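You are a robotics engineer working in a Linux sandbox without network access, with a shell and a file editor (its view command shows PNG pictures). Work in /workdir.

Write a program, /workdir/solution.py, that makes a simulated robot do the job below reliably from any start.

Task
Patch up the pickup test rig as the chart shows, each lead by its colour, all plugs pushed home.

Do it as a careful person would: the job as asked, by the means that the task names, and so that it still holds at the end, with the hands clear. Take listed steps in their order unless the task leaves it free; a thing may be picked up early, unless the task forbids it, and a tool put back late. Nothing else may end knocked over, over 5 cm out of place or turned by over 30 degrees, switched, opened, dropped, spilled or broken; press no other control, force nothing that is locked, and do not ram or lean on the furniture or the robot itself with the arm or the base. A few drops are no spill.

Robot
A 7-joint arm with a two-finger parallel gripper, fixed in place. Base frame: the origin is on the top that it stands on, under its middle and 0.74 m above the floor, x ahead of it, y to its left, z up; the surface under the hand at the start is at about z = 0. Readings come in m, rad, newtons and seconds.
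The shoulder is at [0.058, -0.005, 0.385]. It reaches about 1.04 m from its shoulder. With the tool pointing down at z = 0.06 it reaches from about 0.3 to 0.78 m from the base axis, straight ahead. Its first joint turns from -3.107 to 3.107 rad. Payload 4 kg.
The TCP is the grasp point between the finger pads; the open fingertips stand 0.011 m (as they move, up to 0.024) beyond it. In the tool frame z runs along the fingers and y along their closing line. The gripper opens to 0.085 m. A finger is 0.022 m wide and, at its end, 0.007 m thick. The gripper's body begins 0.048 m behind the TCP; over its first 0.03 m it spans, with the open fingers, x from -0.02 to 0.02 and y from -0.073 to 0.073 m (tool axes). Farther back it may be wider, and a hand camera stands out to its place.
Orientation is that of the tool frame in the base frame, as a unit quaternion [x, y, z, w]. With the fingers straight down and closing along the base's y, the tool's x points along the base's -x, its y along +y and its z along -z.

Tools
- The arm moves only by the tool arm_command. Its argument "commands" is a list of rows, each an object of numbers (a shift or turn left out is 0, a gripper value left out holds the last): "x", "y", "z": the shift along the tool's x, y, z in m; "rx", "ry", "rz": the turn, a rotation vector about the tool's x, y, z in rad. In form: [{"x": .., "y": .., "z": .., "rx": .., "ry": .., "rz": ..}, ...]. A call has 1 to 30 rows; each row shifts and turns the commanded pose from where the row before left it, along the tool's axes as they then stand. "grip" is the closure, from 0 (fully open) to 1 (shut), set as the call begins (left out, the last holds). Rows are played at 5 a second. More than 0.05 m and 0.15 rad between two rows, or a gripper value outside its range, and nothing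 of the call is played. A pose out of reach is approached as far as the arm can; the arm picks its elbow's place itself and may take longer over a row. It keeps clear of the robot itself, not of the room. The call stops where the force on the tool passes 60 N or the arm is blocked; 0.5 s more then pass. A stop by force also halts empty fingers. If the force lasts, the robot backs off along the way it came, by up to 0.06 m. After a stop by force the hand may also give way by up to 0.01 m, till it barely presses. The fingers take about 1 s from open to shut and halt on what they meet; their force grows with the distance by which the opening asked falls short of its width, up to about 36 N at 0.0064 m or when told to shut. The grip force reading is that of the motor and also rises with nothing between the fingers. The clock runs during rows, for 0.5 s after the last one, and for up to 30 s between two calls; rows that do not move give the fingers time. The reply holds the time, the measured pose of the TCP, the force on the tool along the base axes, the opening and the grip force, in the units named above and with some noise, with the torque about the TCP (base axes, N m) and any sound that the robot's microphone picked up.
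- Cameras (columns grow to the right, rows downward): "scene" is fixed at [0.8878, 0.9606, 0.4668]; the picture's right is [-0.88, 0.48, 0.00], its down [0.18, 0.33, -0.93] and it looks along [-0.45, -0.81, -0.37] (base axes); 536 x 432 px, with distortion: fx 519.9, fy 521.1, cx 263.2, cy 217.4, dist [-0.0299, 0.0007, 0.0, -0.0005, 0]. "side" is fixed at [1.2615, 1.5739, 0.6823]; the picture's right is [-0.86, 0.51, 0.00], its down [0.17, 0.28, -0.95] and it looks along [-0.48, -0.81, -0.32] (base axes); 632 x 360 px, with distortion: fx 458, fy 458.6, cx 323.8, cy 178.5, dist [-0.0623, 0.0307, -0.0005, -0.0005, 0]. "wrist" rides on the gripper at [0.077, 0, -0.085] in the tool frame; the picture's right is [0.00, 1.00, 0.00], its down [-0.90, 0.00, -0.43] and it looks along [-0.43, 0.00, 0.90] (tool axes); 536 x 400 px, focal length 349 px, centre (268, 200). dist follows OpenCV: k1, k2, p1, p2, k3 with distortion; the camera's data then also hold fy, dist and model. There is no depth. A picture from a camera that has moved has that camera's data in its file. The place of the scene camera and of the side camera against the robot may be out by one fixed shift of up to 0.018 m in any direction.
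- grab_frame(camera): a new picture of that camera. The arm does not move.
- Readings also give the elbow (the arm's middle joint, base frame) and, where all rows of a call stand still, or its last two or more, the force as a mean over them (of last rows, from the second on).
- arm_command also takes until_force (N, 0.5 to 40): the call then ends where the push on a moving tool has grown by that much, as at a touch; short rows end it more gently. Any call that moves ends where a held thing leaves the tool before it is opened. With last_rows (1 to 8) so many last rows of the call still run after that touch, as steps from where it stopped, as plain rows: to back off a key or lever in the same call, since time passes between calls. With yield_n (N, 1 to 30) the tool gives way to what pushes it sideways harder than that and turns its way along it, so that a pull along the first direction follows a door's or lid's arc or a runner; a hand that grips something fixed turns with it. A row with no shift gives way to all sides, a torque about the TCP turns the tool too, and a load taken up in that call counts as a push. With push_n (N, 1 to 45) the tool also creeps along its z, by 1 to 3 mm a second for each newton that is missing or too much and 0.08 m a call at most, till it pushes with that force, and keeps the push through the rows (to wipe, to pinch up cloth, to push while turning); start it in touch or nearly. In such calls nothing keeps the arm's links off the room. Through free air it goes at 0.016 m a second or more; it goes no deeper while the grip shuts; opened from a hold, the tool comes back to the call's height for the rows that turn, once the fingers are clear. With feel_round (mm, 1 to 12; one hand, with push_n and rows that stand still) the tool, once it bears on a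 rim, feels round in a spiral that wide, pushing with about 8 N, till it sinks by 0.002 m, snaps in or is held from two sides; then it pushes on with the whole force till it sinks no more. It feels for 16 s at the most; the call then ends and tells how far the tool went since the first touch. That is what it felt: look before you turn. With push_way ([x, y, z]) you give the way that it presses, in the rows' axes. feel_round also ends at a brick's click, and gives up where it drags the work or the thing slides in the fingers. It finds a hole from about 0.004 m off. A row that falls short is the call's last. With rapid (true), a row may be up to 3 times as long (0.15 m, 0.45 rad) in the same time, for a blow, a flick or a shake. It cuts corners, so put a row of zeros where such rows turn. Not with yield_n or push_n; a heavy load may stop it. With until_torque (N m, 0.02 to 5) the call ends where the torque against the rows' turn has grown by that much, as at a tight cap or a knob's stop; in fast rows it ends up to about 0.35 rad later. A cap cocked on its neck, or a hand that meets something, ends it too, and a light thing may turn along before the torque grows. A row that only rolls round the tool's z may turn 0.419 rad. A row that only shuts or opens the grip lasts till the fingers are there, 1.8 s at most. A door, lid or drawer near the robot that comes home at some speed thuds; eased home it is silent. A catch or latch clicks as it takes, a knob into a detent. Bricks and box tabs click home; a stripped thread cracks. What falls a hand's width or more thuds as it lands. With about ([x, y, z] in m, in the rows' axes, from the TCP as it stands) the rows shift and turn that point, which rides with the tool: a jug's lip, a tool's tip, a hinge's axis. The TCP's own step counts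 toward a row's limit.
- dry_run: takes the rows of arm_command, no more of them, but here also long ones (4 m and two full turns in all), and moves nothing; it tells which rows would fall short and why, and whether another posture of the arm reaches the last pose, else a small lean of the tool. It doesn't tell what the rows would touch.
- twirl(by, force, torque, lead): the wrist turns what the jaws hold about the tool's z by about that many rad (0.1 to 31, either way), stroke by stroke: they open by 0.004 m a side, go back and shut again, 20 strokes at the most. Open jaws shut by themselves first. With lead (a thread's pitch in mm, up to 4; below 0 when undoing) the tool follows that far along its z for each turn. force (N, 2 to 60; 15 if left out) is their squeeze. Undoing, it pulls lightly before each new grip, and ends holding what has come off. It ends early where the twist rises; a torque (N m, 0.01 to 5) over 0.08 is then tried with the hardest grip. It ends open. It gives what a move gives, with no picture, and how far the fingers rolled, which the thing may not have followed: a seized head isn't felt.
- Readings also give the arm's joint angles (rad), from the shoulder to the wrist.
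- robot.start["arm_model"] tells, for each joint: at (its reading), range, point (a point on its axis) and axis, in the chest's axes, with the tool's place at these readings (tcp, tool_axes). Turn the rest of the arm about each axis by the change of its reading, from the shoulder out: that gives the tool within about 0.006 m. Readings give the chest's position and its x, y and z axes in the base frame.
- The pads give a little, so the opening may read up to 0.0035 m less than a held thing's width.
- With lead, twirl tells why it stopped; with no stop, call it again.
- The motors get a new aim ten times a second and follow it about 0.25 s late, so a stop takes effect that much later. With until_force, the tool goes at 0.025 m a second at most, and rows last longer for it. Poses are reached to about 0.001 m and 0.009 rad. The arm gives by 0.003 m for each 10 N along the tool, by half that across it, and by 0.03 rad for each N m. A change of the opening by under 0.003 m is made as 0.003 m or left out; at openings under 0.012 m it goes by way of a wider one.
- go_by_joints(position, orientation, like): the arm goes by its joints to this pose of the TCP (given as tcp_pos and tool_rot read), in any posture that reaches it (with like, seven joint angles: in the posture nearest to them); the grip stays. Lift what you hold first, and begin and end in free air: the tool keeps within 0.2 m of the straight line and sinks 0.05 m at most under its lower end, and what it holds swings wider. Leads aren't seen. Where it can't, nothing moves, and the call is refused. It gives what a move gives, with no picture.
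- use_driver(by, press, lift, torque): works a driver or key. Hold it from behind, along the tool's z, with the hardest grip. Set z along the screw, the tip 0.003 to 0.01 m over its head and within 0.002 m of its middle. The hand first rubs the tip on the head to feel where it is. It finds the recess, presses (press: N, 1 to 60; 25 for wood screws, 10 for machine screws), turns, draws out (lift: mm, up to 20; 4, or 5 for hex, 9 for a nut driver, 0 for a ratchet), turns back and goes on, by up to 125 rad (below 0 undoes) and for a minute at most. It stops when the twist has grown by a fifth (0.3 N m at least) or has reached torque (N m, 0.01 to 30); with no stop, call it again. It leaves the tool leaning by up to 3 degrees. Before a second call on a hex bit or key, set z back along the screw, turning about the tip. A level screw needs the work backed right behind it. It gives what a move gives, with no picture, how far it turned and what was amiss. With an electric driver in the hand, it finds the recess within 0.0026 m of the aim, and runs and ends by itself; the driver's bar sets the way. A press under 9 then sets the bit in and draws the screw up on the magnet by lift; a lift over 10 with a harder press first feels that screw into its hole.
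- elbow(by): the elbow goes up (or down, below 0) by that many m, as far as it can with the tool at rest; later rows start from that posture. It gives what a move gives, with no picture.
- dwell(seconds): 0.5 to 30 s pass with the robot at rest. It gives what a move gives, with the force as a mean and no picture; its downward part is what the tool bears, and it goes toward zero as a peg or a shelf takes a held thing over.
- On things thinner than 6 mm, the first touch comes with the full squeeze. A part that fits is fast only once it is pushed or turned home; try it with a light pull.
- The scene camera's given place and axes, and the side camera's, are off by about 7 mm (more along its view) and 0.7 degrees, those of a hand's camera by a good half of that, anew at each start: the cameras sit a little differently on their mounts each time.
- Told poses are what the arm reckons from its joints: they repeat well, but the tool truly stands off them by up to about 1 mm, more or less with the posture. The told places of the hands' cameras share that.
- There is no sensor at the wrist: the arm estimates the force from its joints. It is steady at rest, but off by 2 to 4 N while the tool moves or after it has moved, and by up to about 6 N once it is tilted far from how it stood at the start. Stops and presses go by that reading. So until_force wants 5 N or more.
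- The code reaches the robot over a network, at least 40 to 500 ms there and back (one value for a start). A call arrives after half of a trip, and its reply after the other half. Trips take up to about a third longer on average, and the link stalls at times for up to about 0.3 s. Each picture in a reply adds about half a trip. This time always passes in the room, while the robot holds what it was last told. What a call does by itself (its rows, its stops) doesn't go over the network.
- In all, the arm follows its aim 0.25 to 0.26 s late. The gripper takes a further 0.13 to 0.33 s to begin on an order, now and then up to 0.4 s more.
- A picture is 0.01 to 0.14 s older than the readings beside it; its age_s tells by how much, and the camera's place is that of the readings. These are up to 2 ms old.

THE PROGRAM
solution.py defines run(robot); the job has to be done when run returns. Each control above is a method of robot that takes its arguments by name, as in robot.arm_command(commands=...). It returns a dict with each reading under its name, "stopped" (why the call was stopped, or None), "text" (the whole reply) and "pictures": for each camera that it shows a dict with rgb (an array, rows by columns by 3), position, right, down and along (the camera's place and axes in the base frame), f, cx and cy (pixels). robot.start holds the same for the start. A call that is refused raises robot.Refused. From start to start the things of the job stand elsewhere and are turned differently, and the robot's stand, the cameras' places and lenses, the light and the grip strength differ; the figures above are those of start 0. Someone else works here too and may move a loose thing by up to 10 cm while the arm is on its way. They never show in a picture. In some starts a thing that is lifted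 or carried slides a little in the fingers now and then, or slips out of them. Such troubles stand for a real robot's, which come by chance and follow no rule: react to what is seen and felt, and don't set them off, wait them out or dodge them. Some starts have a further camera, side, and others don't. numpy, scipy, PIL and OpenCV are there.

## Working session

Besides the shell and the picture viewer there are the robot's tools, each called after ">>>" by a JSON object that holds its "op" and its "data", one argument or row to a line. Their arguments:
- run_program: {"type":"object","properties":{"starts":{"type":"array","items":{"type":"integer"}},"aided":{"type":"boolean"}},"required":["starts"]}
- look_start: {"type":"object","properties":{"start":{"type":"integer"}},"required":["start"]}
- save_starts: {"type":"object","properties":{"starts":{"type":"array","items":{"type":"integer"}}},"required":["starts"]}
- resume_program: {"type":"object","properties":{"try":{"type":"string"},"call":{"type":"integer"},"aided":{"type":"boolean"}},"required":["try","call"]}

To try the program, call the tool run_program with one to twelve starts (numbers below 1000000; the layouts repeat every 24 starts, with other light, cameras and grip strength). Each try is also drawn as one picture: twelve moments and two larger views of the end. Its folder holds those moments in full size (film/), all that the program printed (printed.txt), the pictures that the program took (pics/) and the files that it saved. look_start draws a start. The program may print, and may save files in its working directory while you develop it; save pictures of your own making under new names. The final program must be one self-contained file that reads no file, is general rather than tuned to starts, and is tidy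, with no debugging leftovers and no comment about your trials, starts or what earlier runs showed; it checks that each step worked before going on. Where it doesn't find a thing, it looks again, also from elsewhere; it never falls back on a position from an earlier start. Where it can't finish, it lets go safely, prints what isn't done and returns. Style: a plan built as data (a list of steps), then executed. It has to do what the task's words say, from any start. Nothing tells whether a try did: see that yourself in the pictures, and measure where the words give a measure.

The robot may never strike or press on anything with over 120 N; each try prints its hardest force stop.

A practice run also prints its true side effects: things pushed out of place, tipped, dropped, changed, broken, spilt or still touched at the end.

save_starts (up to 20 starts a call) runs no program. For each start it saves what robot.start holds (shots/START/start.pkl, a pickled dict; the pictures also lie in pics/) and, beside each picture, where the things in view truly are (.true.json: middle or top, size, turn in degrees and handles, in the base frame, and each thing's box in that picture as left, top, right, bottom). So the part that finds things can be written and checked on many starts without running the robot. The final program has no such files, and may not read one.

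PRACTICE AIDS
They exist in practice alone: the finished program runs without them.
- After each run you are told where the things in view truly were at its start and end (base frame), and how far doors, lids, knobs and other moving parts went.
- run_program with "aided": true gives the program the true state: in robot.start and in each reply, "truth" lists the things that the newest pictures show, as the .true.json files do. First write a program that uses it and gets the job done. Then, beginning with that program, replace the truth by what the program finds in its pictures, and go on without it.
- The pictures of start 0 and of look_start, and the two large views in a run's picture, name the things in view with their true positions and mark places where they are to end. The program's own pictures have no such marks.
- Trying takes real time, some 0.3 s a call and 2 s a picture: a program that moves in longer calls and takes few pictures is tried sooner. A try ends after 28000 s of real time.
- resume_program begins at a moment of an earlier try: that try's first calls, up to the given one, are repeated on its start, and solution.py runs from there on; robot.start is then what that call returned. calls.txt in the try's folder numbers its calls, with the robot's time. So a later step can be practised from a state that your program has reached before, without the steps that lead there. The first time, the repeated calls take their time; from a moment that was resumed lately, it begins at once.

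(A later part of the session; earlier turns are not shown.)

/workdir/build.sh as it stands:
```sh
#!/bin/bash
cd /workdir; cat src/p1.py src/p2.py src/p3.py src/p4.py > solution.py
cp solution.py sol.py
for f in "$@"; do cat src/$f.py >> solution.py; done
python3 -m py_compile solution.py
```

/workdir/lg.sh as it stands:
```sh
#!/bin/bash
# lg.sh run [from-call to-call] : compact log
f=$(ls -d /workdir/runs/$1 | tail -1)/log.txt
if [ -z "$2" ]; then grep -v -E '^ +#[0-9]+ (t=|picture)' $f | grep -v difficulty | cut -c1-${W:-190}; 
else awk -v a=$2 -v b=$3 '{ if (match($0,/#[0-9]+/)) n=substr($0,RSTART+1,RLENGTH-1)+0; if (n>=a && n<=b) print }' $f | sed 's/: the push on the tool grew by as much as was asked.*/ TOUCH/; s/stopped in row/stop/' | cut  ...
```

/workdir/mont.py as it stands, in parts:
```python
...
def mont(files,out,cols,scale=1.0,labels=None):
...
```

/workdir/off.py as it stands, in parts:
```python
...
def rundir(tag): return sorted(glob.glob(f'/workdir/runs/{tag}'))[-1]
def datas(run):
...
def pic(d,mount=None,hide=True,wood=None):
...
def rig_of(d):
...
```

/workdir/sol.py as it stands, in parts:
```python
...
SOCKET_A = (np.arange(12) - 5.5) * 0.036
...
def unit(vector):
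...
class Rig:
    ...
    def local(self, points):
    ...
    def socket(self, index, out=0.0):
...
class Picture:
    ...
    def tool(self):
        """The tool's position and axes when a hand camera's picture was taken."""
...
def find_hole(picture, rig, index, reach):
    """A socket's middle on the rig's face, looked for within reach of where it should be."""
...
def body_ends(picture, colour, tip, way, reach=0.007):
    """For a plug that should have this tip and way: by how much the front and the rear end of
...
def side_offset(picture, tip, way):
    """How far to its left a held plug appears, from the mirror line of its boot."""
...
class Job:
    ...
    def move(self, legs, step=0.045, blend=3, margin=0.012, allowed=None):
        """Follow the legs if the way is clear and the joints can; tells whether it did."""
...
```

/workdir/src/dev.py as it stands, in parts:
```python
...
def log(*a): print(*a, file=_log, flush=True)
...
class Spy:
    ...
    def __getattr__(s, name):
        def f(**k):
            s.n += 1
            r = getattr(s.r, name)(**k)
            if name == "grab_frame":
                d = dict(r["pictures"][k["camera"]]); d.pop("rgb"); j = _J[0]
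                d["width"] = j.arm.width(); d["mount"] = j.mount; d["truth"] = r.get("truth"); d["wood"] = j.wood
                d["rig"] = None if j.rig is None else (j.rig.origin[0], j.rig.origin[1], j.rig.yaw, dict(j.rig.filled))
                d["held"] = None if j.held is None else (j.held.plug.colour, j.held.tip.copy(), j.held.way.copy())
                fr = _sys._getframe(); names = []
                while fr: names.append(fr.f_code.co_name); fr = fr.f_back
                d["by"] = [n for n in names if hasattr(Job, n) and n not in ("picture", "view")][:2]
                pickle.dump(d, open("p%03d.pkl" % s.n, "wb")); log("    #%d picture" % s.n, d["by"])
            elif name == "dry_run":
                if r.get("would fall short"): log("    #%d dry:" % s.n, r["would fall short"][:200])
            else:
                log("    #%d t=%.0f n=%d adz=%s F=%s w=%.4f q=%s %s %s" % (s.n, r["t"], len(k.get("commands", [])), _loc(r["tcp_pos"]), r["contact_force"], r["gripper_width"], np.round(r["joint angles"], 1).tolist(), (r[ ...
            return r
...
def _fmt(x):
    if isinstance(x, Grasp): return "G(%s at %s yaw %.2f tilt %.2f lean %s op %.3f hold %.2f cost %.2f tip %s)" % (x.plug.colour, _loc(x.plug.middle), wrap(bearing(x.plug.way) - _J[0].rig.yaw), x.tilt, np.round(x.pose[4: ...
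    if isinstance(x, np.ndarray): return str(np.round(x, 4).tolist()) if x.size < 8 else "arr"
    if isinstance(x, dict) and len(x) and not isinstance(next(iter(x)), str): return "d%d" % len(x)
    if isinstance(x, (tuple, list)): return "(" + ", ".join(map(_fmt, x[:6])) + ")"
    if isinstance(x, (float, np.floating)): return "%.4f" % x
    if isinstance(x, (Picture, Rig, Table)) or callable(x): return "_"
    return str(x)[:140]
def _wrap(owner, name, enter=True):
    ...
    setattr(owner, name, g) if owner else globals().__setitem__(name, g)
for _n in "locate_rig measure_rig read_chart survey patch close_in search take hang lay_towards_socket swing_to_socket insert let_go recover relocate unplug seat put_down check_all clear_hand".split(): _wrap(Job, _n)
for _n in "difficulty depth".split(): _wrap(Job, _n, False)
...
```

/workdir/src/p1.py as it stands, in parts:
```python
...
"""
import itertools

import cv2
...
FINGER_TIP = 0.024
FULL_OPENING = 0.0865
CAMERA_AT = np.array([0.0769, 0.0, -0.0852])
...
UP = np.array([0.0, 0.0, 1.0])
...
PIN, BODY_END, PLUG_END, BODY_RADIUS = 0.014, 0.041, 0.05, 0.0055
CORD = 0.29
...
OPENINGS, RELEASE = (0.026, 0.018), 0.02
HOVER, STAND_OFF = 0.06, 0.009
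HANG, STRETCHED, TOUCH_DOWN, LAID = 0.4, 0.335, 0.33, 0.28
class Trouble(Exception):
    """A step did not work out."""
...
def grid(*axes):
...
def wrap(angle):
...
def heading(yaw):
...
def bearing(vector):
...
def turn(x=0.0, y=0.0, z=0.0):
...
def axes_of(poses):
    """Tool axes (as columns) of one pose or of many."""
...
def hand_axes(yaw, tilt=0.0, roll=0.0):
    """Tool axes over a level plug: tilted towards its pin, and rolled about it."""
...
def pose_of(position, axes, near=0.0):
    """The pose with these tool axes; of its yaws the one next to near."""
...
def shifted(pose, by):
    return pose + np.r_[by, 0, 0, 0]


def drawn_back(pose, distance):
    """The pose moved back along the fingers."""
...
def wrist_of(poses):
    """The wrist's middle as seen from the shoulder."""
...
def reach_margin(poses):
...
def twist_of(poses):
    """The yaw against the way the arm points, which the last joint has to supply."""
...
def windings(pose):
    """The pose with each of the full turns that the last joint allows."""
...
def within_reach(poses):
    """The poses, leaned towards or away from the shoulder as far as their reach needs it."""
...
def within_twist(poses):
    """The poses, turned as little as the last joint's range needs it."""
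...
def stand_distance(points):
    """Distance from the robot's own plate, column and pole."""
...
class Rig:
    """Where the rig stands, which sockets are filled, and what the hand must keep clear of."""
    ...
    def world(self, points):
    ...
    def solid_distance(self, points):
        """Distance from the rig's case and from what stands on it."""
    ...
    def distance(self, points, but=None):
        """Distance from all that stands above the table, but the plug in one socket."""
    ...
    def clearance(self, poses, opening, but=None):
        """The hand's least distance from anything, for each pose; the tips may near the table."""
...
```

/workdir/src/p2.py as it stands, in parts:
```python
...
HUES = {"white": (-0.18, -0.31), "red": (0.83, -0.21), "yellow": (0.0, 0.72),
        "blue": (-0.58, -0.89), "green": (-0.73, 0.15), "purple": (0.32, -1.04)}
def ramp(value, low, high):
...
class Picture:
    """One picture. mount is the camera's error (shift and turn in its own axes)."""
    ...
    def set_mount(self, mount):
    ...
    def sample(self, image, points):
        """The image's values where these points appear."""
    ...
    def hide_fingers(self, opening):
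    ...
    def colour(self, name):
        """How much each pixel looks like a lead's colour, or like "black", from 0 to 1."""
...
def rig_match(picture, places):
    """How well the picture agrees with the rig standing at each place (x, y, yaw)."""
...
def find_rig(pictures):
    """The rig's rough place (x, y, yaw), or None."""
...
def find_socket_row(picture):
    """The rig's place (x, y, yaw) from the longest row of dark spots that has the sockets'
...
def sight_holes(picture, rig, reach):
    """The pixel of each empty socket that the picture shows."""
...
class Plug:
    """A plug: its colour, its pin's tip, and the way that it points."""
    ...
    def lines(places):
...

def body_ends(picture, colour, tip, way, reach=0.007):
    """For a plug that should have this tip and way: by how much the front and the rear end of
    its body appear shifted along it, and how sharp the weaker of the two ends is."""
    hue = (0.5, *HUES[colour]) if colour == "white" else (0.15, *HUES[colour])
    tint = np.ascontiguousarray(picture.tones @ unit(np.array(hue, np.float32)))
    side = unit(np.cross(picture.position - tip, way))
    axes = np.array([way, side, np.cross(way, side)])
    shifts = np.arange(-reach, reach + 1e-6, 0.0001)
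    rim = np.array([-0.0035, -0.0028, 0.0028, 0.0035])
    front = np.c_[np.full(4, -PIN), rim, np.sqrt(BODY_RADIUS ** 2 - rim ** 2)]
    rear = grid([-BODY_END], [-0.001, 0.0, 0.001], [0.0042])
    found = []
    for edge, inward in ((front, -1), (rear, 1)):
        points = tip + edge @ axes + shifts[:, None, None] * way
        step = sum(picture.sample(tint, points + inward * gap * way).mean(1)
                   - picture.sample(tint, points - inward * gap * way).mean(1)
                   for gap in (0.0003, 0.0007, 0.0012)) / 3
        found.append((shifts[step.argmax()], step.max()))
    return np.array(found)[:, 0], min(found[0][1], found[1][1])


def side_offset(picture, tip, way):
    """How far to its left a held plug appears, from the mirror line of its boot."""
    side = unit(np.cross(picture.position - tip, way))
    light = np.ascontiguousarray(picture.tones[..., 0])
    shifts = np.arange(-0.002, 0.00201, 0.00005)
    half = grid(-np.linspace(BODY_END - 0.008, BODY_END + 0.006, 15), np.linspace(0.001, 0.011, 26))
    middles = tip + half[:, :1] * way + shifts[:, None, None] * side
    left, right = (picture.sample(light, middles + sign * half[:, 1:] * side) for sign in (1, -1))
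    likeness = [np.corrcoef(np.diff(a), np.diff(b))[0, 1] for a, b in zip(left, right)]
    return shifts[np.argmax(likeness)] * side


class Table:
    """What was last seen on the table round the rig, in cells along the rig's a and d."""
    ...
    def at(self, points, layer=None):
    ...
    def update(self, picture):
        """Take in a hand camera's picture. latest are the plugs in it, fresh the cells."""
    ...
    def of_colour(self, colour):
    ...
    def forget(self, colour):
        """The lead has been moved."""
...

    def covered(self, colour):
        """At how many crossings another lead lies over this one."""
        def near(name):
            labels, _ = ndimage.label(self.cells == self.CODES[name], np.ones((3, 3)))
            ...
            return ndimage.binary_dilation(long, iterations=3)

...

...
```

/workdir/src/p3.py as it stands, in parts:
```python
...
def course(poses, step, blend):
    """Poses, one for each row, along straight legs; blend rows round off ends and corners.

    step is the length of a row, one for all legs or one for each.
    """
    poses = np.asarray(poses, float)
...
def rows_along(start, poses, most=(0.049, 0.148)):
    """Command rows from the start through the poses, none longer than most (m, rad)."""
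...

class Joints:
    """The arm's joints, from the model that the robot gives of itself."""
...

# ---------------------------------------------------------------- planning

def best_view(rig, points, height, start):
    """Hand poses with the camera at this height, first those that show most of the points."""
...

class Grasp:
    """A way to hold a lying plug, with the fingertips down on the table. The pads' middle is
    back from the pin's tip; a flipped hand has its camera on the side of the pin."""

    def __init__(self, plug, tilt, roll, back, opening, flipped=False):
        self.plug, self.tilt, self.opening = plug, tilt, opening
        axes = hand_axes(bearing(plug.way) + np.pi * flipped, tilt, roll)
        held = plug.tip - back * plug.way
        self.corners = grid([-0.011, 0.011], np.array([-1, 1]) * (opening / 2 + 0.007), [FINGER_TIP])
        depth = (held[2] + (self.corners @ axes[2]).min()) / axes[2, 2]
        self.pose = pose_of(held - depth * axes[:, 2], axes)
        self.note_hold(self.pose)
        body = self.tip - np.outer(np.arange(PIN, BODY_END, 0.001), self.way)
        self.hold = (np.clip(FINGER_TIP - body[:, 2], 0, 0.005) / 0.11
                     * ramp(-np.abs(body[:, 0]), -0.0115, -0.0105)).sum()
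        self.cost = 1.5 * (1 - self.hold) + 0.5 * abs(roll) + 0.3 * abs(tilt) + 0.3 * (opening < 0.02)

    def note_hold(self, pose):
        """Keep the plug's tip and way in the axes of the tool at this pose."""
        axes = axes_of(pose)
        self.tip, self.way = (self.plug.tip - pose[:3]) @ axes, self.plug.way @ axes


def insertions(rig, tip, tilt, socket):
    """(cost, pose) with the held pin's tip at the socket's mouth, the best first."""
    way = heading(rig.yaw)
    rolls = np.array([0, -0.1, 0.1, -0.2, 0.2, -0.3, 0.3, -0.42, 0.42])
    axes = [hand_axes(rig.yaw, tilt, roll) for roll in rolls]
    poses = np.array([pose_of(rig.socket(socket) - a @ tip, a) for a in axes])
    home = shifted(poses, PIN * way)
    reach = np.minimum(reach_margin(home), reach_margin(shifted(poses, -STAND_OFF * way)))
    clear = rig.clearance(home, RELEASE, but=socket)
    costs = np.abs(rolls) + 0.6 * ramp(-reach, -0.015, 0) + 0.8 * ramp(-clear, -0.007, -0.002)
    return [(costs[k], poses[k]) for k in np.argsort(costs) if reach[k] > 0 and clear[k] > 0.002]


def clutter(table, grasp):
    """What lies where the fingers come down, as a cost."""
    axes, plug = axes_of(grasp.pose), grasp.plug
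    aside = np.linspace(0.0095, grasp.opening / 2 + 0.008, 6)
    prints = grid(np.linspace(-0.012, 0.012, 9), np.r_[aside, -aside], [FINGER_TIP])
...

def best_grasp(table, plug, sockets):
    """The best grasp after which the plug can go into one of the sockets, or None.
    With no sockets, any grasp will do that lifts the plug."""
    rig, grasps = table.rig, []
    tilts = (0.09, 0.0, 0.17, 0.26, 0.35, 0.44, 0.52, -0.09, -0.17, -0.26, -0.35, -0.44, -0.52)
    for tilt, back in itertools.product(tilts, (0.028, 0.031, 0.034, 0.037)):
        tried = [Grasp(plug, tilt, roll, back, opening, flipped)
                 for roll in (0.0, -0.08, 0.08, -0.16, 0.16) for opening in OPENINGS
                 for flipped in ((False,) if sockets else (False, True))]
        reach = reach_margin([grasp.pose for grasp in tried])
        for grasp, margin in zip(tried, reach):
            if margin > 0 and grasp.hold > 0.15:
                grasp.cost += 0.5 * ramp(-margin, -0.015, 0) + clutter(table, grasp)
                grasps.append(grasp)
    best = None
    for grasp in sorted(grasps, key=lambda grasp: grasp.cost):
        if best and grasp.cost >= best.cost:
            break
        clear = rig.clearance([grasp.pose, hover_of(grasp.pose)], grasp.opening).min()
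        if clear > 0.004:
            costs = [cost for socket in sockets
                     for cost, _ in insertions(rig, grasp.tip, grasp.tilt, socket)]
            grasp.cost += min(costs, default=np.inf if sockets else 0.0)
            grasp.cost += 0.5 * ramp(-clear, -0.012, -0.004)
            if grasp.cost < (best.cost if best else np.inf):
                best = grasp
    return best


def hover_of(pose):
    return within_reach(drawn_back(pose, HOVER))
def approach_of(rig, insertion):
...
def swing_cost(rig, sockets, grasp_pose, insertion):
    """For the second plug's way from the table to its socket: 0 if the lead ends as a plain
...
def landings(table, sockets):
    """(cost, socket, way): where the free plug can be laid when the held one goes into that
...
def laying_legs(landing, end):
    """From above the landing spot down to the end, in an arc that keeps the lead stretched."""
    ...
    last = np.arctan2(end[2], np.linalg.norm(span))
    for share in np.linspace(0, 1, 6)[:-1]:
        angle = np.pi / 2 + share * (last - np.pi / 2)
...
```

View /workdir/tmp/m.png

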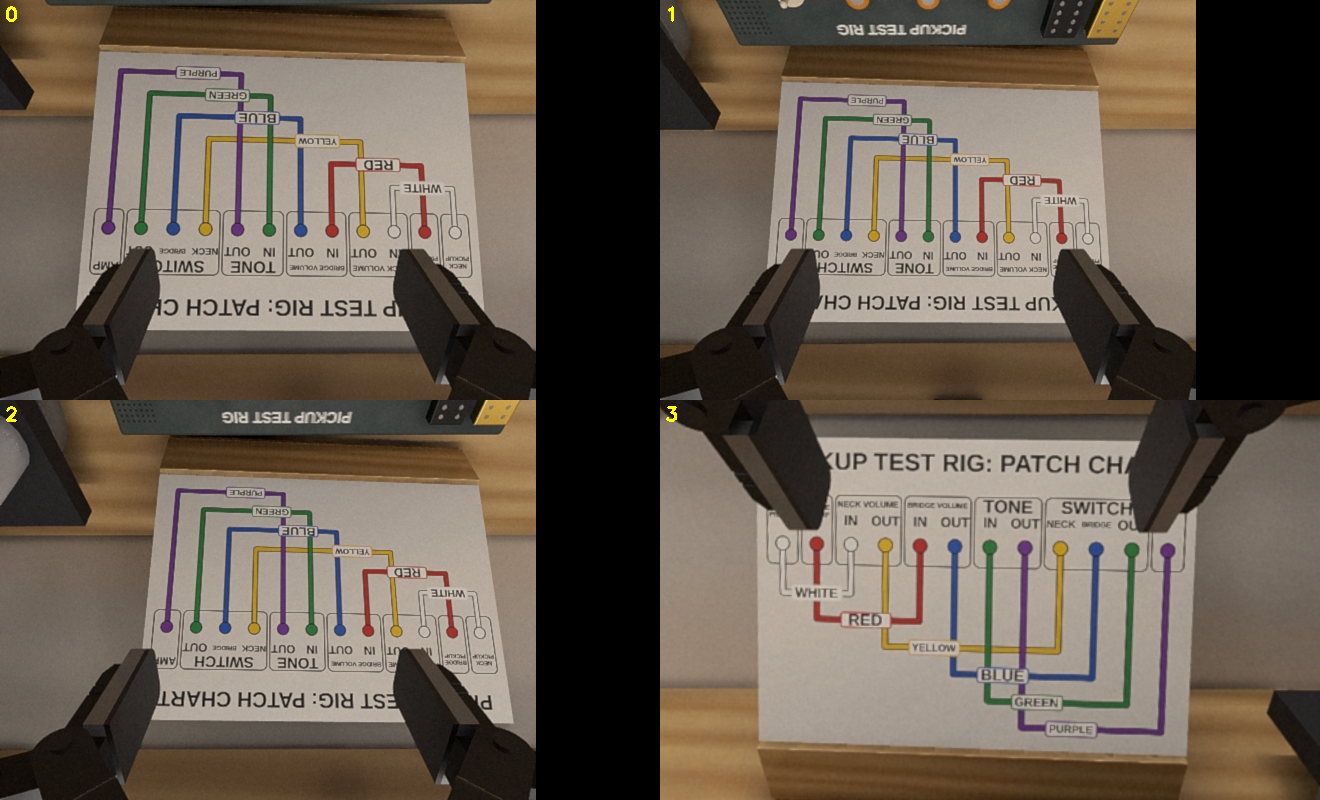

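```bash
cd /workdir && cat > t2.py <<'E'
from off import *
ims=[];lb=[]
for run in ['010_start0','010_start12','010_start18']:
    D=datas(rundir(run)); prev=None
    for k,d in D.items():
        first=d['by'][0]=='insert' and prev is not None and prev['by'][0]=='take'
        if (d['by'][0]=='take' or first) and d['held']:
            p=pic(d,hide=False); rig=rig_of(d); c,tip,way=d['held']; tip=tip*[1,0,1]; way=S.unit(way*[1,0,1])
            pos,ax=p.tool(); T=pos+ax@tip; W=ax@way
            e,sh=S.body_ends(p,c,T,W); so=S.side_offset(p,T,W)@ax[:,1]
            s=f"{run[4:]} {k} {d['by'][0]:6} {c:6} f={e[0]*1e3:5.1f} r={e[1]*1e3:5.1f} f-r={(e[0]-e[1])*1e3:5.1f} sh={sh:.2f} side={so*1e3:5.2f}"
            if first:
                l=rig.local(T); i=np.abs(S.SOCKET_A-l[0]).argmin()
                h=S.find_hole(p,rig,i,0.004)
                s+=f" sock {i} tip-sock={np.round((l-[S.SOCKET_A[i],0,S.SOCKET_Z])*1e3,1)} hole={None if h is None else np.round([(h-rig.socket(i))@ax[:,1]*1e3,(h[2]-S.SOCKET_Z)*1e3],1)}"
                ims.append(cv2.imread(d['file'])[205:335,238:298]); lb.append(k)
            print(s)
        prev=d
mont(ims[:24],'tmp/m.png',8,3,lb)
E
python3 t2.py
```

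```text
start0 36 take   blue   f=  0.6 r=  0.1 f-r=  0.5 sh=0.48 side= 0.85
start0 45 insert blue   f=  1.2 r=  0.2 f-r=  1.0 sh=0.57 side= 0.80 sock 5 tip-sock=[ 0.4  8.5 -0.3] hole=[-0.   0.2]
start0 68 take   blue   f= -0.5 r= -1.3 f-r=  0.8 sh=0.59 side= 0.90
start0 75 insert blue   f=  0.6 r= -1.3 f-r=  1.9 sh=0.53 side= 0.85 sock 9 tip-sock=[ 0.9  8.1 -0. ] hole=[-0.   0.8]
start0 95 take   purple f=  1.2 r=  0.3 f-r=  0.9 sh=0.54 side= 0.85
start0 105 insert purple f=  1.5 r=  0.2 f-r=  1.3 sh=0.60 side= 0.85 sock 7 tip-sock=[-0.7  8.2  0. ] hole=[-0.2  0.5]
start0 129 take   purple f=  0.7 r=  0.0 f-r=  0.7 sh=0.49 side= 0.85
start0 137 insert purple f=  0.7 r= -0.2 f-r=  0.9 sh=0.59 side= 0.85 sock 11 tip-sock=[4.4 7.9 0.1] hole=[1.5 1.6]
start0 178 take   yellow f= -1.6 r= -1.9 f-r=  0.3 sh=0.58 side= 0.85
start0 187 insert yellow f= -1.6 r= -1.9 f-r=  0.3 sh=0.70 side= 0.85 sock 3 tip-sock=[0.1 7.6 0.1] hole=[-0.1 -0. ]
start0 210 take   yellow f=  0.8 r=  0.1 f-r=  0.7 sh=0.33 side= 0.85
start0 216 insert yellow f=  0.8 r=  0.5 f-r=  0.3 sh=0.66 side= 0.85 sock 8 tip-sock=[ 4.2  8.4 -0.6] hole=[1.5 0.7]
start0 236 take   white  f= -1.5 r= -2.2 f-r=  0.7 sh=0.30 side= 0.85
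start0 245 insert white  f= -1.4 r= -2.2 f-r=  0.8 sh=0.42 side= 0.85 sock 0 tip-sock=[-0.9  8.7  0.1] hole=[ 0.  -0.4]
start0 284 take   red    f=  1.2 r=  0.7 f-r=  0.5 sh=0.39 side= 0.85
start0 293 insert red    f=  1.3 r=  0.5 f-r=  0.8 sh=0.57 side= 0.85 sock 1 tip-sock=[-0.7  7.8  0.4] hole=[ 0.2 -0.4]
start12 51 take   red    f=  0.1 r= -1.0 f-r=  1.1 sh=0.25 side= 1.60
start12 61 insert red    f=  2.6 r= -0.4 f-r=  3.0 sh=0.32 side= 1.45 sock 1 tip-sock=[-1.3  8.8  0.4] hole=[-1.8 -1.1]
start12 95 take   red    f=  0.3 r= -0.6 f-r=  0.9 sh=0.32 side= 1.65
start12 102 insert red    f=  2.1 r=  0.8 f-r=  1.3 sh=0.36 side= 1.50 sock 4 tip-sock=[ 0.5  8.6 -0.4] hole=[ 0.2 -0.6]
start12 121 take   blue   f= -0.5 r= -1.7 f-r=  1.2 sh=0.27 side= 2.00
start12 131 insert blue   f=  1.5 r= -0.9 f-r=  2.4 sh=0.34 side= 1.50 sock 5 tip-sock=[-0.4  8.9  0. ] hole=[ 0.  -0.2]
start12 165 take   blue   f=  0.7 r= -0.3 f-r=  1.0 sh=0.46 side= 1.70
start12 171 insert blue   f=  1.6 r= -0.4 f-r=  2.0 sh=0.35 side= 1.50 sock 9 tip-sock=[0.5 8.5 1.1] hole=[0.3 0.7]
start12 189 take   purple f=  0.0 r= -0.7 f-r=  0.7 sh=0.35 side= 1.65
start18 36 take   yellow f= -0.4 r= -1.0 f-r=  0.6 sh=0.48 side=-0.65
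start18 47 insert yellow f= -0.1 r= -1.1 f-r=  1.0 sh=0.68 side=-0.65 sock 8 tip-sock=[ 1.5  8.  -0.3] hole=[-0.1  0. ]
start18 69 take   yellow f= -0.7 r= -1.2 f-r=  0.5 sh=0.32 side=-0.70
start18 79 insert yellow f= -0.9 r= -1.1 f-r=  0.2 sh=0.74 side=-0.65 sock 3 tip-sock=[-3.6  8.8  0.1] hole=[-1.6 -0. ]
start18 117 take   green  f=  0.2 r= -0.3 f-r=  0.5 sh=0.49 side=-0.60
start18 127 insert green  f=  0.3 r= -0.4 f-r=  0.7 sh=0.53 side=-0.65 sock 10 tip-sock=[0.8 8.2 0.6] hole=[ 0.2 -0.5]
start18 151 take   green  f=  0.5 r= -0.3 f-r=  0.8 sh=0.42 side=-0.60
start18 160 insert green  f=  0.1 r= -0.3 f-r=  0.4 sh=0.50 side=-0.60 sock 6 tip-sock=[-1.9 16.2 30.4] hole=None
start18 202 take   blue   f=  0.4 r= -0.5 f-r=  0.9 sh=0.46 side=-0.60
start18 213 insert blue   f=  0.4 r= -0.8 f-r=  1.2 sh=0.59 side=-0.65 sock 9 tip-sock=[1.3 7.6 0.2] hole=[-0.  -0.3]
start18 236 take   blue   f=  0.1 r= -1.0 f-r=  1.1 sh=0.51 side=-0.65
start18 245 insert blue   f= -0.3 r= -1.2 f-r=  0.9 sh=0.52 side=-0.65 sock 5 tip-sock=[-3.4  8.1 -0. ] hole=[0.  0.2]
start18 292 take   red    f=  1.1 r=  0.7 f-r=  0.4 sh=0.47 side=-0.55
start18 304 insert red    f=  1.3 r=  0.8 f-r=  0.5 sh=0.45 side=-0.60 sock 0 tip-sock=[-18.2 198.4 232.3] hole=[ 0.2 -0.6]
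```

View /workdir/tmp/m.png

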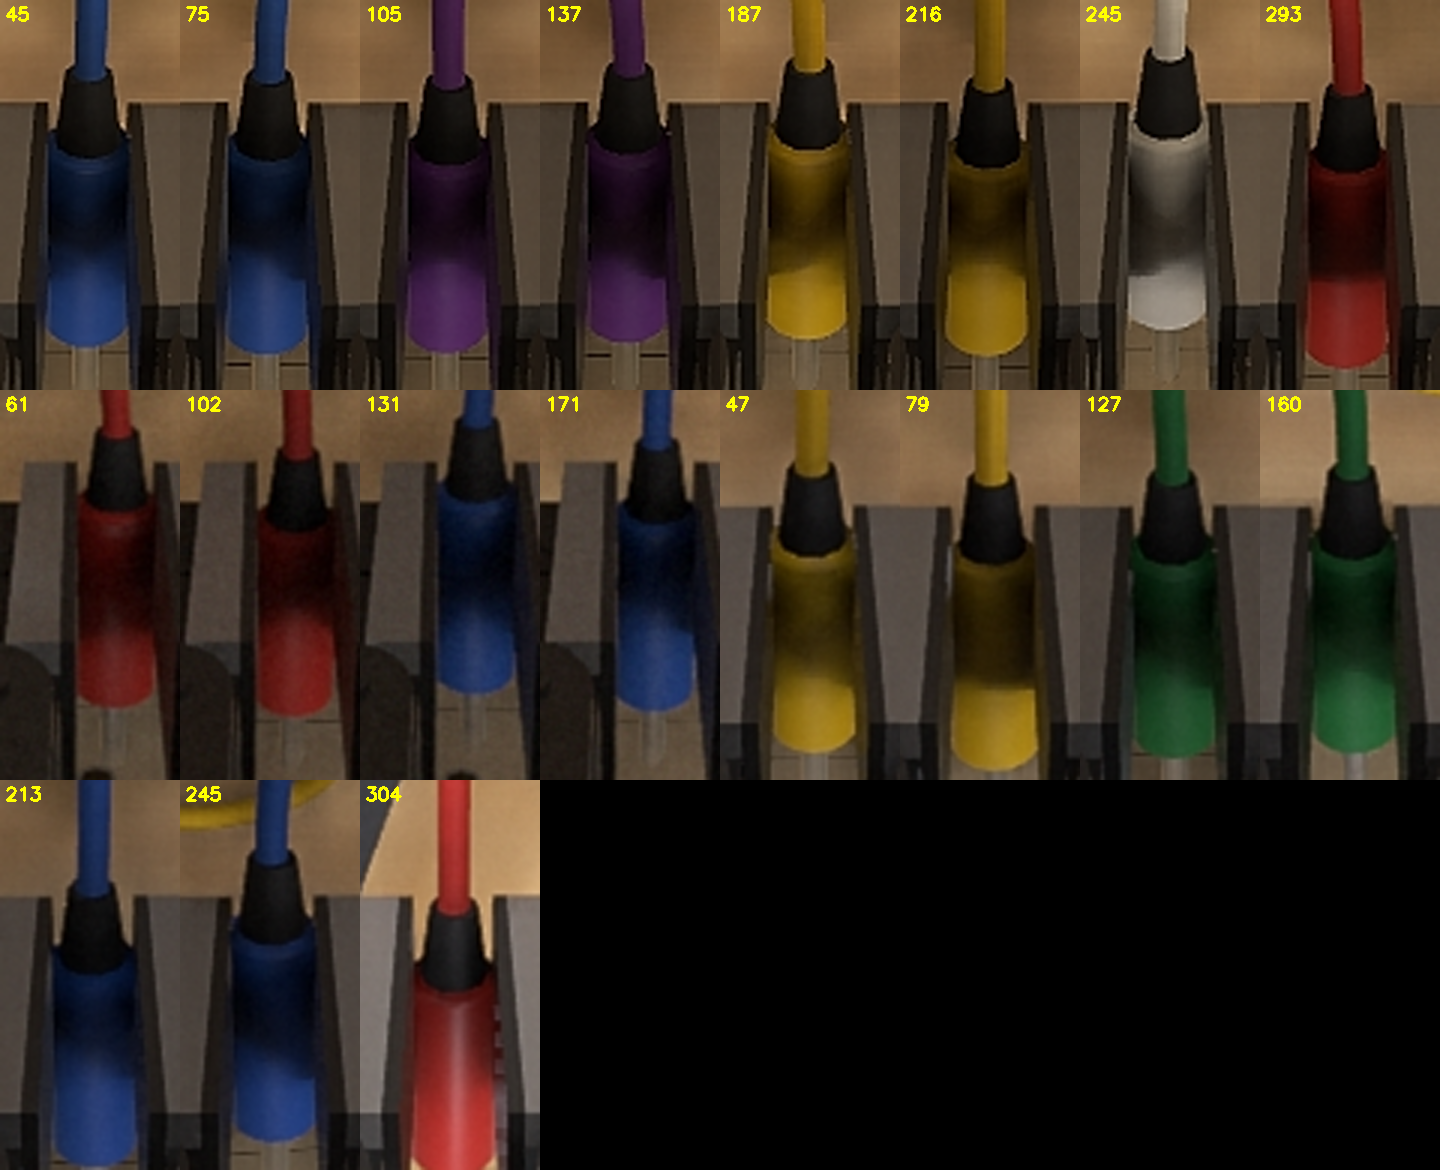

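```bash
cd /workdir && for r in 010_start0 010_start12 010_start18; do echo $r; awk '/> take/{f=1} /> (hang|swing)/{f=0} f&&/as much as/{print $1,$4,$5,$6,$7,$8,$9}' runs/$r/log.txt | tr '\n' ';'; echo; done; W=150 ./lg.sh 010_start0 40 82
```

```text
010_start0
#34 adz=[0.1761, 0.0881, 0.024] F=[0.3, 2.5, 0.8];#66 adz=[0.0859, 0.2892, 0.024] F=[0.5, 1.7, 1.9];#93 adz=[0.324, -0.0196, 0.0242] F=[0.7, 1.1, 0.6];#127 adz=[-0.089, 0.2551, 0.0239] F=[0.7, 0.4, 1.3];#176 adz=[-0.1779, 0.1371, 0.0238] F=[0.8, 0.8, 1.6];#208 adz=[-0.0228, 0.3117, 0.024] F=[0.8, 1.6, 1.1];#234 adz=[-0.1433, 0.1822, 0.0239] F=[0.0, -0.1, 1.2];#282 adz=[0.1688, 0.1544, 0.0249] F=[2.7, 2.8, 0.1];#313 adz=[-0.1351, 0.3002, 0.0343] F=[0.6, 1.9, 0.9];#314 adz=[-0.1345, 0.2993, 0.0344] F=[0.2, 1.3, 1.1];
010_start12
#49 adz=[0.173, 0.2089, 0.0237] F=[-0.2, -1.9, 2.0];#93 adz=[-0.0607, 0.2934, 0.0239] F=[-1.1, -1.7, 0.3];#119 adz=[0.1744, 0.0693, 0.0255] F=[0.0, -1.0, -0.7];#163 adz=[0.0397, 0.3047, 0.0241] F=[-0.3, -2.8, 1.1];#187 adz=[0.2544, 0.1282, 0.0271] F=[0.5, -1.1, -0.2];
010_start18
#34 adz=[-0.2956, 0.0556, 0.0238] F=[0.4, 1.2, 1.5];#67 adz=[0.2002, 0.2856, 0.0252] F=[-0.5, 1.9, 2.0];#115 adz=[-0.3164, -0.0506, 0.0239] F=[-0.2, 1.5, 3.1];#149 adz=[0.3751, 0.2163, 0.0239] F=[1.0, 2.4, 1.2];#200 adz=[0.3089, 0.1131, 0.0241] F=[0.3, 0.6, 1.8];#234 adz=[0.2181, 0.2951, 0.0242] F=[0.3, 1.7, 0.8];#290 adz=[0.2175, 0.1606, 0.0238] F=[-0.2, 2.2, 1.4];
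    #41 t=65 n=29 adz=[0.064, 0.2682, 0.3995] F=[-0.2, 1.4, -0.4] w=0.0107 q=[0.7, 0.1, -0.1, 1.8, 0.0, 1.3, 0.0]  
    #42 t=72 n=29 adz=[-0.0178, 0.0586, 0.1103] F=[0.4, 1.5, 0.4] w=0.0107 q=[0.3, 0.8, -0.1, 1.8, 0.2, 0.6, 1.9]  
 = lay_towards_socket  (5, [0.5059, 0.1346, 0.0609, -0.7897, 0.0, 0.0], [0.2783, 0.3244, 0.0])
 > insert (5, [0.5059, 0.1346, 0.0609, -0.7897, 0.0, 0.0])
    #43 t=74 n=6 adz=[-0.0182, 0.0425, 0.0599] F=[2.1, 1.9, 0.9] w=0.0107 q=[0.2, 0.9, -0.1, 1.8, 0.2, 0.5, 1.9]  
    #44 t=74 n=2 adz=[-0.018, 0.043, 0.0603] F=[2.0, 2.2, 0.7] w=0.0107 q=[0.2, 0.9, -0.1, 1.8, 0.2, 0.5, 1.9]  
    #45 picture ['insert', 'patch']
    #46 t=76 n=2 adz=[-0.0179, 0.0429, 0.0603] F=[2.0, 2.1, 0.7] w=0.0107 q=[0.2, 0.9, -0.1, 1.8, 0.2, 0.5, 1.9]  
    #47 t=76 n=1 adz=[-0.0179, 0.0429, 0.0602] F=[1.9, 2.1, 0.6] w=0.0107 q=[0.2, 0.9, -0.1, 1.8, 0.2, 0.5, 1.9]  
    #48 t=77 n=1 adz=[-0.018, 0.0427, 0.0613] F=[1.6, 2.0, 1.1] w=0.0107 q=[0.2, 0.9, -0.1, 1.8, 0.2, 0.5, 1.9]  
    #49 t=81 n=21 adz=[-0.0178, 0.0254, 0.0601] F=[1.3, 1.3, -3.3] w=0.0107 q=[0.2, 0.9, -0.1, 1.8, 0.2, 0.5, 1.9] stop 17: the force on the tool chan
  = depth (5) 0.0081
    #50 t=85 n=17 adz=[-0.0179, 0.0199, 0.0605] F=[-0.8, 2.6, -1.4] w=0.0107 q=[0.2, 0.9, -0.1, 1.8, 0.2, 0.5, 1.9] stop 15: the force on the tool cha
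    #51 picture ['insert', 'patch']
  > let_go ()
    #52 t=86 n=1 adz=[-0.0179, 0.02, 0.0603] F=[0.5, 1.8, -3.9] w=0.0107 q=[0.2, 0.9, -0.1, 1.8, 0.2, 0.5, 1.9]  
    #53 t=87 n=1 adz=[-0.0179, 0.0201, 0.0616] F=[0.8, 1.3, -1.1] w=0.0195 q=[0.2, 0.9, -0.1, 1.8, 0.2, 0.5, 1.9]  
    #54 t=89 n=6 adz=[-0.0182, 0.02, 0.1218] F=[1.0, 1.8, 0.5] w=0.0195 q=[0.2, 0.8, -0.2, 1.8, 0.2, 0.6, 1.9]  
    #55 picture ['insert', 'patch']
  = seat_of (_, _, 5, blue) 0.0000
 > close_in (blue, (9), [0.2783, 0.3244, 0.0])
  > search (blue, [0.2783, 0.3244, 0.0])
    #57 t=92 n=11 adz=[0.0783, 0.3726, 0.2713] F=[0.9, 0.5, 1.0] w=0.0195 q=[1.0, 0.3, -0.1, 2.1, 0.1, 0.8, 0.7]  
    #58 picture ['scan', 'search']
    #60 t=98 n=19 adz=[0.0846, 0.2889, 0.0808] F=[1.8, 2.9, -0.4] w=0.0256 q=[1.0, 0.7, 0.1, 2.3, -0.6, 0.1, -0.5]  
    #61 picture ['close_in', 'patch']
 = close_in  G(blue at [0.0906, 0.2951, 0.0055] yaw -2.53 tilt 0.00 lean [ 0. -0.] op 0.026 hold 0.84 cost 0.37 tip [-0.034  -0.      0.0185])
 > take (G(blue at [0.0906, 0.2951, 0.0055] yaw -2.53 tilt 0.00 lean [ 0. -0.] op 0.026 hold 0.84 cost 0.37 tip [-0.034  -0.      0.0185]))
    #62 t=100 n=5 adz=[0.0862, 0.2892, 0.0346] F=[0.4, 1.7, 1.2] w=0.0256 q=[0.9, 0.9, -0.0, 2.3, -0.6, -0.0, -0.5]  
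    #63 t=101 n=2 adz=[0.086, 0.2892, 0.035] F=[0.2, 1.8, 1.3] w=0.0256 q=[0.9, 0.9, -0.0, 2.3, -0.6, -0.0, -0.5]  
    #64 t=102 n=1 adz=[0.0877, 0.2901, 0.0369] F=[0.5, 1.9, 0.9] w=0.0256 q=[0.9, 0.9, -0.0, 2.3, -0.6, -0.0, -0.5]  
    #65 t=102 n=1 adz=[0.0863, 0.2896, 0.0378] F=[0.5, 1.6, 1.0] w=0.0256 q=[0.9, 0.9, 0.0, 2.3, -0.6, -0.0, -0.5]  
    #66 t=105 n=11 adz=[0.0859, 0.2892, 0.024] F=[0.5, 1.7, 1.9] w=0.0256 q=[0.9, 0.9, -0.0, 2.3, -0.6, -0.1, -0.5] stop 8: the force on the tool chan
    #67 t=106 n=1 adz=[0.0857, 0.2892, 0.0244] F=[0.3, 2.1, 1.5] w=0.0107 q=[0.9, 0.9, -0.0, 2.3, -0.6, -0.1, -0.5]  
    #68 picture ['take', 'patch']
    #69 t=108 n=7 adz=[0.0867, 0.2896, 0.0838] F=[-0.5, 2.4, 0.7] w=0.0107 q=[1.0, 0.7, 0.1, 2.3, -0.6, 0.1, -0.5]  
 > swing_to_socket (9)
    #71 t=113 n=21 adz=[0.126, 0.0605, 0.1107] F=[2.3, 1.2, 1.1] w=0.0107 q=[-0.1, 0.7, -0.4, 2.2, 0.8, 0.4, 1.4]  
 = swing_to_socket  [0.4018, 0.0339, 0.0605, -0.7897, 0.0, 0.0]
 > insert (9, [0.4018, 0.0339, 0.0605, -0.7897, 0.0, 0.0])
    #72 t=115 n=6 adz=[0.1267, 0.0442, 0.0618] F=[0.8, 0.4, -0.4] w=0.0107 q=[-0.1, 0.8, -0.2, 2.2, 0.9, 0.2, 1.3]  
    #73 t=116 n=2 adz=[0.1268, 0.0441, 0.062] F=[0.8, 0.6, -0.6] w=0.0107 q=[-0.1, 0.8, -0.2, 2.2, 0.9, 0.2, 1.3]  
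    #74 t=117 n=1 adz=[0.1268, 0.044, 0.0604] F=[0.5, 0.6, -0.2] w=0.0107 q=[-0.1, 0.8, -0.2, 2.2, 0.9, 0.2, 1.3]  
    #75 picture ['insert', 'patch']
    #76 t=118 n=2 adz=[0.1268, 0.0443, 0.0614] F=[0.5, 0.4, -0.5] w=0.0107 q=[-0.1, 0.8, -0.2, 2.2, 0.9, 0.2, 1.3]  
    #77 t=119 n=1 adz=[0.1266, 0.0443, 0.0613] F=[0.4, 0.4, -0.5] w=0.0107 q=[-0.1, 0.8, -0.2, 2.2, 0.9, 0.2, 1.3]  
    #78 t=120 n=1 adz=[0.1266, 0.0443, 0.06] F=[0.0, 0.5, -0.7] w=0.0107 q=[-0.1, 0.8, -0.2, 2.2, 0.9, 0.2, 1.3]  
    #79 t=124 n=21 adz=[0.1261, 0.0262, 0.0592] F=[0.9, 1.7, -1.2] w=0.0107 q=[-0.1, 0.8, -0.3, 2.2, 0.9, 0.3, 1.4] stop 17: the force on the tool cha
  = depth (9) 0.0091
    #80 t=126 n=17 adz=[0.1261, 0.0242, 0.0596] F=[0.8, 0.7, 0.0] w=0.0107 q=[-0.2, 0.8, -0.3, 2.2, 0.9, 0.3, 1.4] stop 11: the force on the tool chan
    #81 picture ['insert', 'patch']
  > let_go ()
    #82 t=128 n=1 adz=[0.1259, 0.0244, 0.0593] F=[2.4, 1.6, -3.6] w=0.0107 q=[-0.1, 0.8, -0.3, 2.2, 0.9, 0.3, 1.4]  
```

```bash
cd /workdir && cp -r src src_v1 && python3 - <<'E'
import re
p3=open('src/p3.py').read()
a=p3.index('class Joints:'); b=p3.index('# ---------------------------------------------------------------- planning')
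new='''def wound_pose(position, axes, angles):
    """The pose with as many full turns in its yaw as the wrist's joints have made."""
    twist = angles[6] + angles[4] * np.cos(angles[5]) - np.pi
    return pose_of(position, axes, bearing(wrist_of(pose_of(position, axes))) + twist)


class Joints:
    """The arm's joints, from the model that the robot gives of itself."""

    def __init__(self, start):
        model, chest = start["arm_model"], np.array(start["chest axes"], float)
        self.at, self.range = np.array(model["at"]), np.array(model["range"]).T
        self.points = model["point"] @ chest + start["chest position"]
        self.axes = unit(model["axis"] @ chest)
        self.tcp = model["tcp"] @ chest + start["chest position"]
        self.tool = (model["tool_axes"] @ chest).T
        self.solved = {}

    def forward(self, angles):
        """The TCP's positions and the tool's axes for rows of joint angles."""
        positions, axes = np.tile(self.tcp, (len(angles), 1)), self.tool
        for k in reversed(range(7)):
            turns = Rotation.from_rotvec(np.outer(angles[:, k] - self.at[k], self.axes[k]))
            positions = turns.apply(positions - self.points[k]) + self.points[k]
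            axes = turns.as_matrix() @ axes
        return positions, axes

    def solve(self, pose):
        """Angles for the pose with the elbow up and the wrist clear of its stops, or None."""
        def misfit(angles):
            positions, axes = self.forward(angles)
            twist = Rotation.from_matrix(axes @ axes_of(pose).T).as_rotvec()
            return np.c_[300 * (positions - pose[:3]), 100 * twist, 0.5 * angles[:, [2, 4]],
                         2 * np.maximum(np.abs(angles[:, 6]) - 2.5, 0)]

        def slopes(angles):
            errors = misfit(angles + np.vstack([np.zeros(7), 1e-6 * np.eye(7)]))
            return (errors[1:] - errors[0]).T / 1e-6

        if tuple(pose) not in self.solved:
            low, high = self.range + [[0.01], [-0.01]]
            first = [bearing(wrist_of(pose)), 0.6, 0, 1.7, 0, 0.8, twist_of(pose) + np.pi]
            fit = least_squares(lambda angles: misfit(angles[None])[0],
                                np.clip(first, low + 0.2, high - 0.2), slopes, (low, high), max_nfev=60)
            self.solved[tuple(pose)] = fit.x if np.abs(fit.fun[:6]).max() < 0.5 else None
        return self.solved[tuple(pose)]

    def path(self, angles, stops):
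        """Rows of joint angles that lead from these through the stops, or None."""
        path = [angles]
        for stop in stops:
            goal = self.solve(stop)
            if goal is None:
                return None
            if np.abs(goal - path[-1]).max() > 0.01:
                parts = 1 + int(abs(goal[0] - path[-1][0]) / 1.1)
                path += list(np.linspace(path[-1], goal, parts + 1)[1:])
        return np.array(path)

    def poses(self, path):
        """The hand's poses on the way along a path."""
        angles = np.vstack([path[0]] + [np.linspace(a, b, 4 + int(np.abs(b - a).max() / 0.12))
                                        for a, b in zip(path, path[1:])])
        return np.array([wound_pose(*frame) for frame in zip(*self.forward(angles), angles)])


class Arm:
    """Moves the hand, and keeps track of the pose that it was last told."""

    def __init__(self, robot):
        self.robot, self.reply, self.heard = robot, robot.start, ""
        self.joints, self.opening = Joints(robot.start), FULL_OPENING
        self.aim = self.pose()

    def angles(self):
        return np.array(self.reply["joint angles"])

    def pose(self):
        axes = Rotation.from_quat(self.reply["tool_rot"]).as_matrix()
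        return wound_pose(self.reply["tcp_pos"], axes, self.angles())

    def width(self):
        return self.reply["gripper_width"]

    def arrive(self, reply, aim):
        """Take in the reply to a move. Returns True if the force asked for ended the move."""
        self.reply, stopped = reply, reply["stopped"]
        self.heard += str(reply.get("heard") or "")
        self.aim = self.pose() if stopped else aim
        if stopped and "as much as was asked" not in stopped:
            raise Trouble("the arm was stopped: " + stopped)
        return bool(stopped)

    def send(self, rows, aim, **options):
        grip = float(np.clip(1 - self.opening / FULL_OPENING, 0, 1))
        return self.arrive(self.robot.arm_command(commands=rows, grip=grip, **options), aim)

    def grip(self, opening):
        if opening != self.opening:
            self.opening = opening
            self.send([{"x": 0.0}], self.aim)

    def go(self, path):
        """Follow a path of joint angles through free air; tells whether the arm did."""
        for angles in path[1:]:
            (position,), (axes,) = self.joints.forward(angles[None])
            try:
                reply = self.robot.go_by_joints(
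                    position=position.tolist(), like=angles.tolist(),
                    orientation=Rotation.from_matrix(axes).as_quat().tolist())
            except self.robot.Refused:
                return False
            self.arrive(reply, wound_pose(position, axes, angles))
            self.check_place()
        return True

    def check_place(self):
        if np.linalg.norm((self.pose() - self.aim)[:3]) > 0.012:
            raise Trouble("the hand did not get to where it was sent")

    def follow(self, stops, step=0.012):
        """Go through a few poses nearby, on straight lines."""
        poses = within_reach(course([self.aim, *stops], step, 2))
        for first in range(0, len(poses), 15):
            part = poses[first:first + 15]
            self.send(rows_along(self.aim, part), part[-1])
        self.check_place()

    def settle(self, pose):
        """Go to the pose, and once more if the joints' friction leaves much over."""
        self.follow([pose])
        error = (pose - self.pose())[:3]
        if np.linalg.norm(error) > 0.0013:
            self.follow([shifted(pose, 0.6 * error)])

    def press(self, by, force, step=0.0015):
        """Creep by this much until the force is met; tells whether it was."""
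        end = shifted(self.aim, by)
        rows = rows_along(self.aim, course([self.aim, end], max(step, np.linalg.norm(by) / 29), 1))
        return self.send(rows, end, until_force=force)

    def relax(self):
        """Stop pushing, and stay put."""
        self.send(rows_along(self.aim, [self.pose()]), self.pose())


def routes(start, end, height):
    """Stops from start to end, the short ways first: up to a height, across, and down."""
    low = max(height, min(start[2], end[2]))
    for z in sorted({round(max(low, level), 3) for level in (0, 0.17, 0.25, 0.34, 0.44)}):
        rise, drop = (shifted(pose, UP * (z - pose[2]) * (z > pose[2] + 0.015)) for pose in (start, end))
        for parts in (1, 3):
            stops = within_twist(within_reach(np.linspace(rise, drop, parts + 1)))
            yield [*stops[int(rise[2] == start[2]):len(stops) - int(drop[2] == end[2])], end]


'''
p3=p3[:a]+new+p3[b:]
p3=p3.replace('''    """Poses, one for each row, along straight legs; blend rows round off ends and corners.

    step is the length of a row, one for all legs or one for each.
    """''','''    """Poses a step apart along straight legs; so many rows blend at the ends and corners."""''')
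# grasp
a=p3.index('class Grasp:'); b=p3.index('def clutter(')
new='''class Grasp:
    """A way to hold a lying plug, with the fingertips down on the table. The pads' middle is
    back from the pin's tip; a flipped hand has its camera on the side of the pin.
    direct tells whether the plug can go into a socket from this hold."""

    def __init__(self, plug, tilt, roll, back, opening, flipped=False):
        self.plug, self.opening, self.direct = plug, opening, not flipped
        axes = hand_axes(bearing(plug.way) + np.pi * flipped, tilt, roll)
        held = plug.tip - back * plug.way
        corners = grid([-0.011, 0.011], np.array([-1, 1]) * (opening / 2 + 0.007), [FINGER_TIP])
        depth = (held[2] + (corners @ axes[2]).min()) / axes[2, 2]
        self.pose = pose_of(held - depth * axes[:, 2], axes)
        self.note_hold(self.pose)
        body = self.tip - np.outer(np.arange(PIN, BODY_END, 0.001), self.way)
        self.hold = (np.clip(FINGER_TIP - body[:, 2], 0, 0.005) / 0.11
                     * ramp(-np.abs(body[:, 0]), -0.0115, -0.0105)).sum()
        self.cost = 1.5 * (1 - self.hold) + 0.5 * abs(roll) + 0.3 * abs(tilt) + 0.3 * (opening < 0.02)

    def note_hold(self, pose):
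        """Keep the plug's tip and way in the axes of the tool, whose fingers centre it."""
        axes = axes_of(pose) * [1, 0, 1]
        self.tip, self.way = (self.plug.tip - pose[:3]) @ axes, unit(self.plug.way @ axes)

    def correct(self, picture):
        """Take in how the held plug has slid and pitched, by the least change that explains
        where the ends of its body appear."""
        position, axes = picture.tool()
        tip, way = position + axes @ self.tip, axes @ self.way
        shifts, sharpness = body_ends(picture, self.plug.colour, tip, way)
        if sharpness.min() < 0.1:
            raise Trouble("the plug is not seen between the fingers")
        up, pivot = np.cross(self.way, [0, 1, 0]), self.tip[0] / self.way[0]
        ends = np.array([PIN, BODY_END])
        sight = self.tip - np.outer(ends, self.way) + 0.0045 * up - CAMERA_AT
        slants = -(sight @ self.way) / (sight @ up)
        spread = np.array([0.002, 0.001, 0.06])
        effects = np.c_[np.ones(2), slants, slants * (pivot - ends)] * spread
        slide, rise, pitch = spread * np.linalg.lstsq(effects, shifts, rcond=None)[0]
        self.tip = self.tip + slide * self.way + (rise + pitch * pivot) * up
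        self.tip[1] += side_offset(picture, tip, way) @ axes[:, 1]
        self.way = unit(self.way + pitch * up)


def insertions(rig, grasp, socket):
    """(cost, pose) with the held plug level and its tip at the socket's mouth, the best first."""
    way, tilt = heading(rig.yaw), np.arctan2(grasp.way[2], -grasp.way[0])
    rolls = np.array([0, -0.1, 0.1, -0.2, 0.2, -0.3, 0.3, -0.42, 0.42])
    axes = [hand_axes(rig.yaw, tilt, roll) for roll in rolls]
    poses = np.array([pose_of(rig.socket(socket) - a @ grasp.tip, a) for a in axes])
    home = shifted(poses, PIN * way)
    reach = np.minimum(reach_margin(home), reach_margin(shifted(poses, -STAND_OFF * way)))
    clear = rig.clearance(home, RELEASE, but=socket)
    costs = np.abs(rolls) + 0.6 * ramp(-reach, -0.015, 0) + 0.8 * ramp(-clear, -0.007, -0.002)
    return [(costs[k], poses[k]) for k in np.argsort(costs) if reach[k] > 0 and clear[k] > 0.001]


'''
p3=p3[:a]+new+p3[b:]
a=p3.index('def best_grasp('); b=p3.index('def hover_of(')
new='''def best_grasp(table, plug, sockets):
    """The best grasp for bringing the plug into one of the sockets, or None. It may be one
    that only serves to lay the plug somewhere else first."""
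    rig, grasps, best = table.rig, [], None
    tilts = (0.0, 0.09, 0.17, 0.26, 0.35, 0.44, 0.52, 0.62, -0.09, -0.17, -0.26, -0.35, -0.44, -0.52)
    for tilt, back, flipped in itertools.product(tilts, (0.028, 0.031, 0.034, 0.037, 0.041), (0, 1)):
        tried = [Grasp(plug, tilt, roll, back, opening, flipped)
                 for roll in (0.0, -0.08, 0.08, -0.16, 0.16) for opening in OPENINGS]
        for grasp, margin in zip(tried, reach_margin([grasp.pose for grasp in tried])):
            if margin > 0 and grasp.hold > 0.15:
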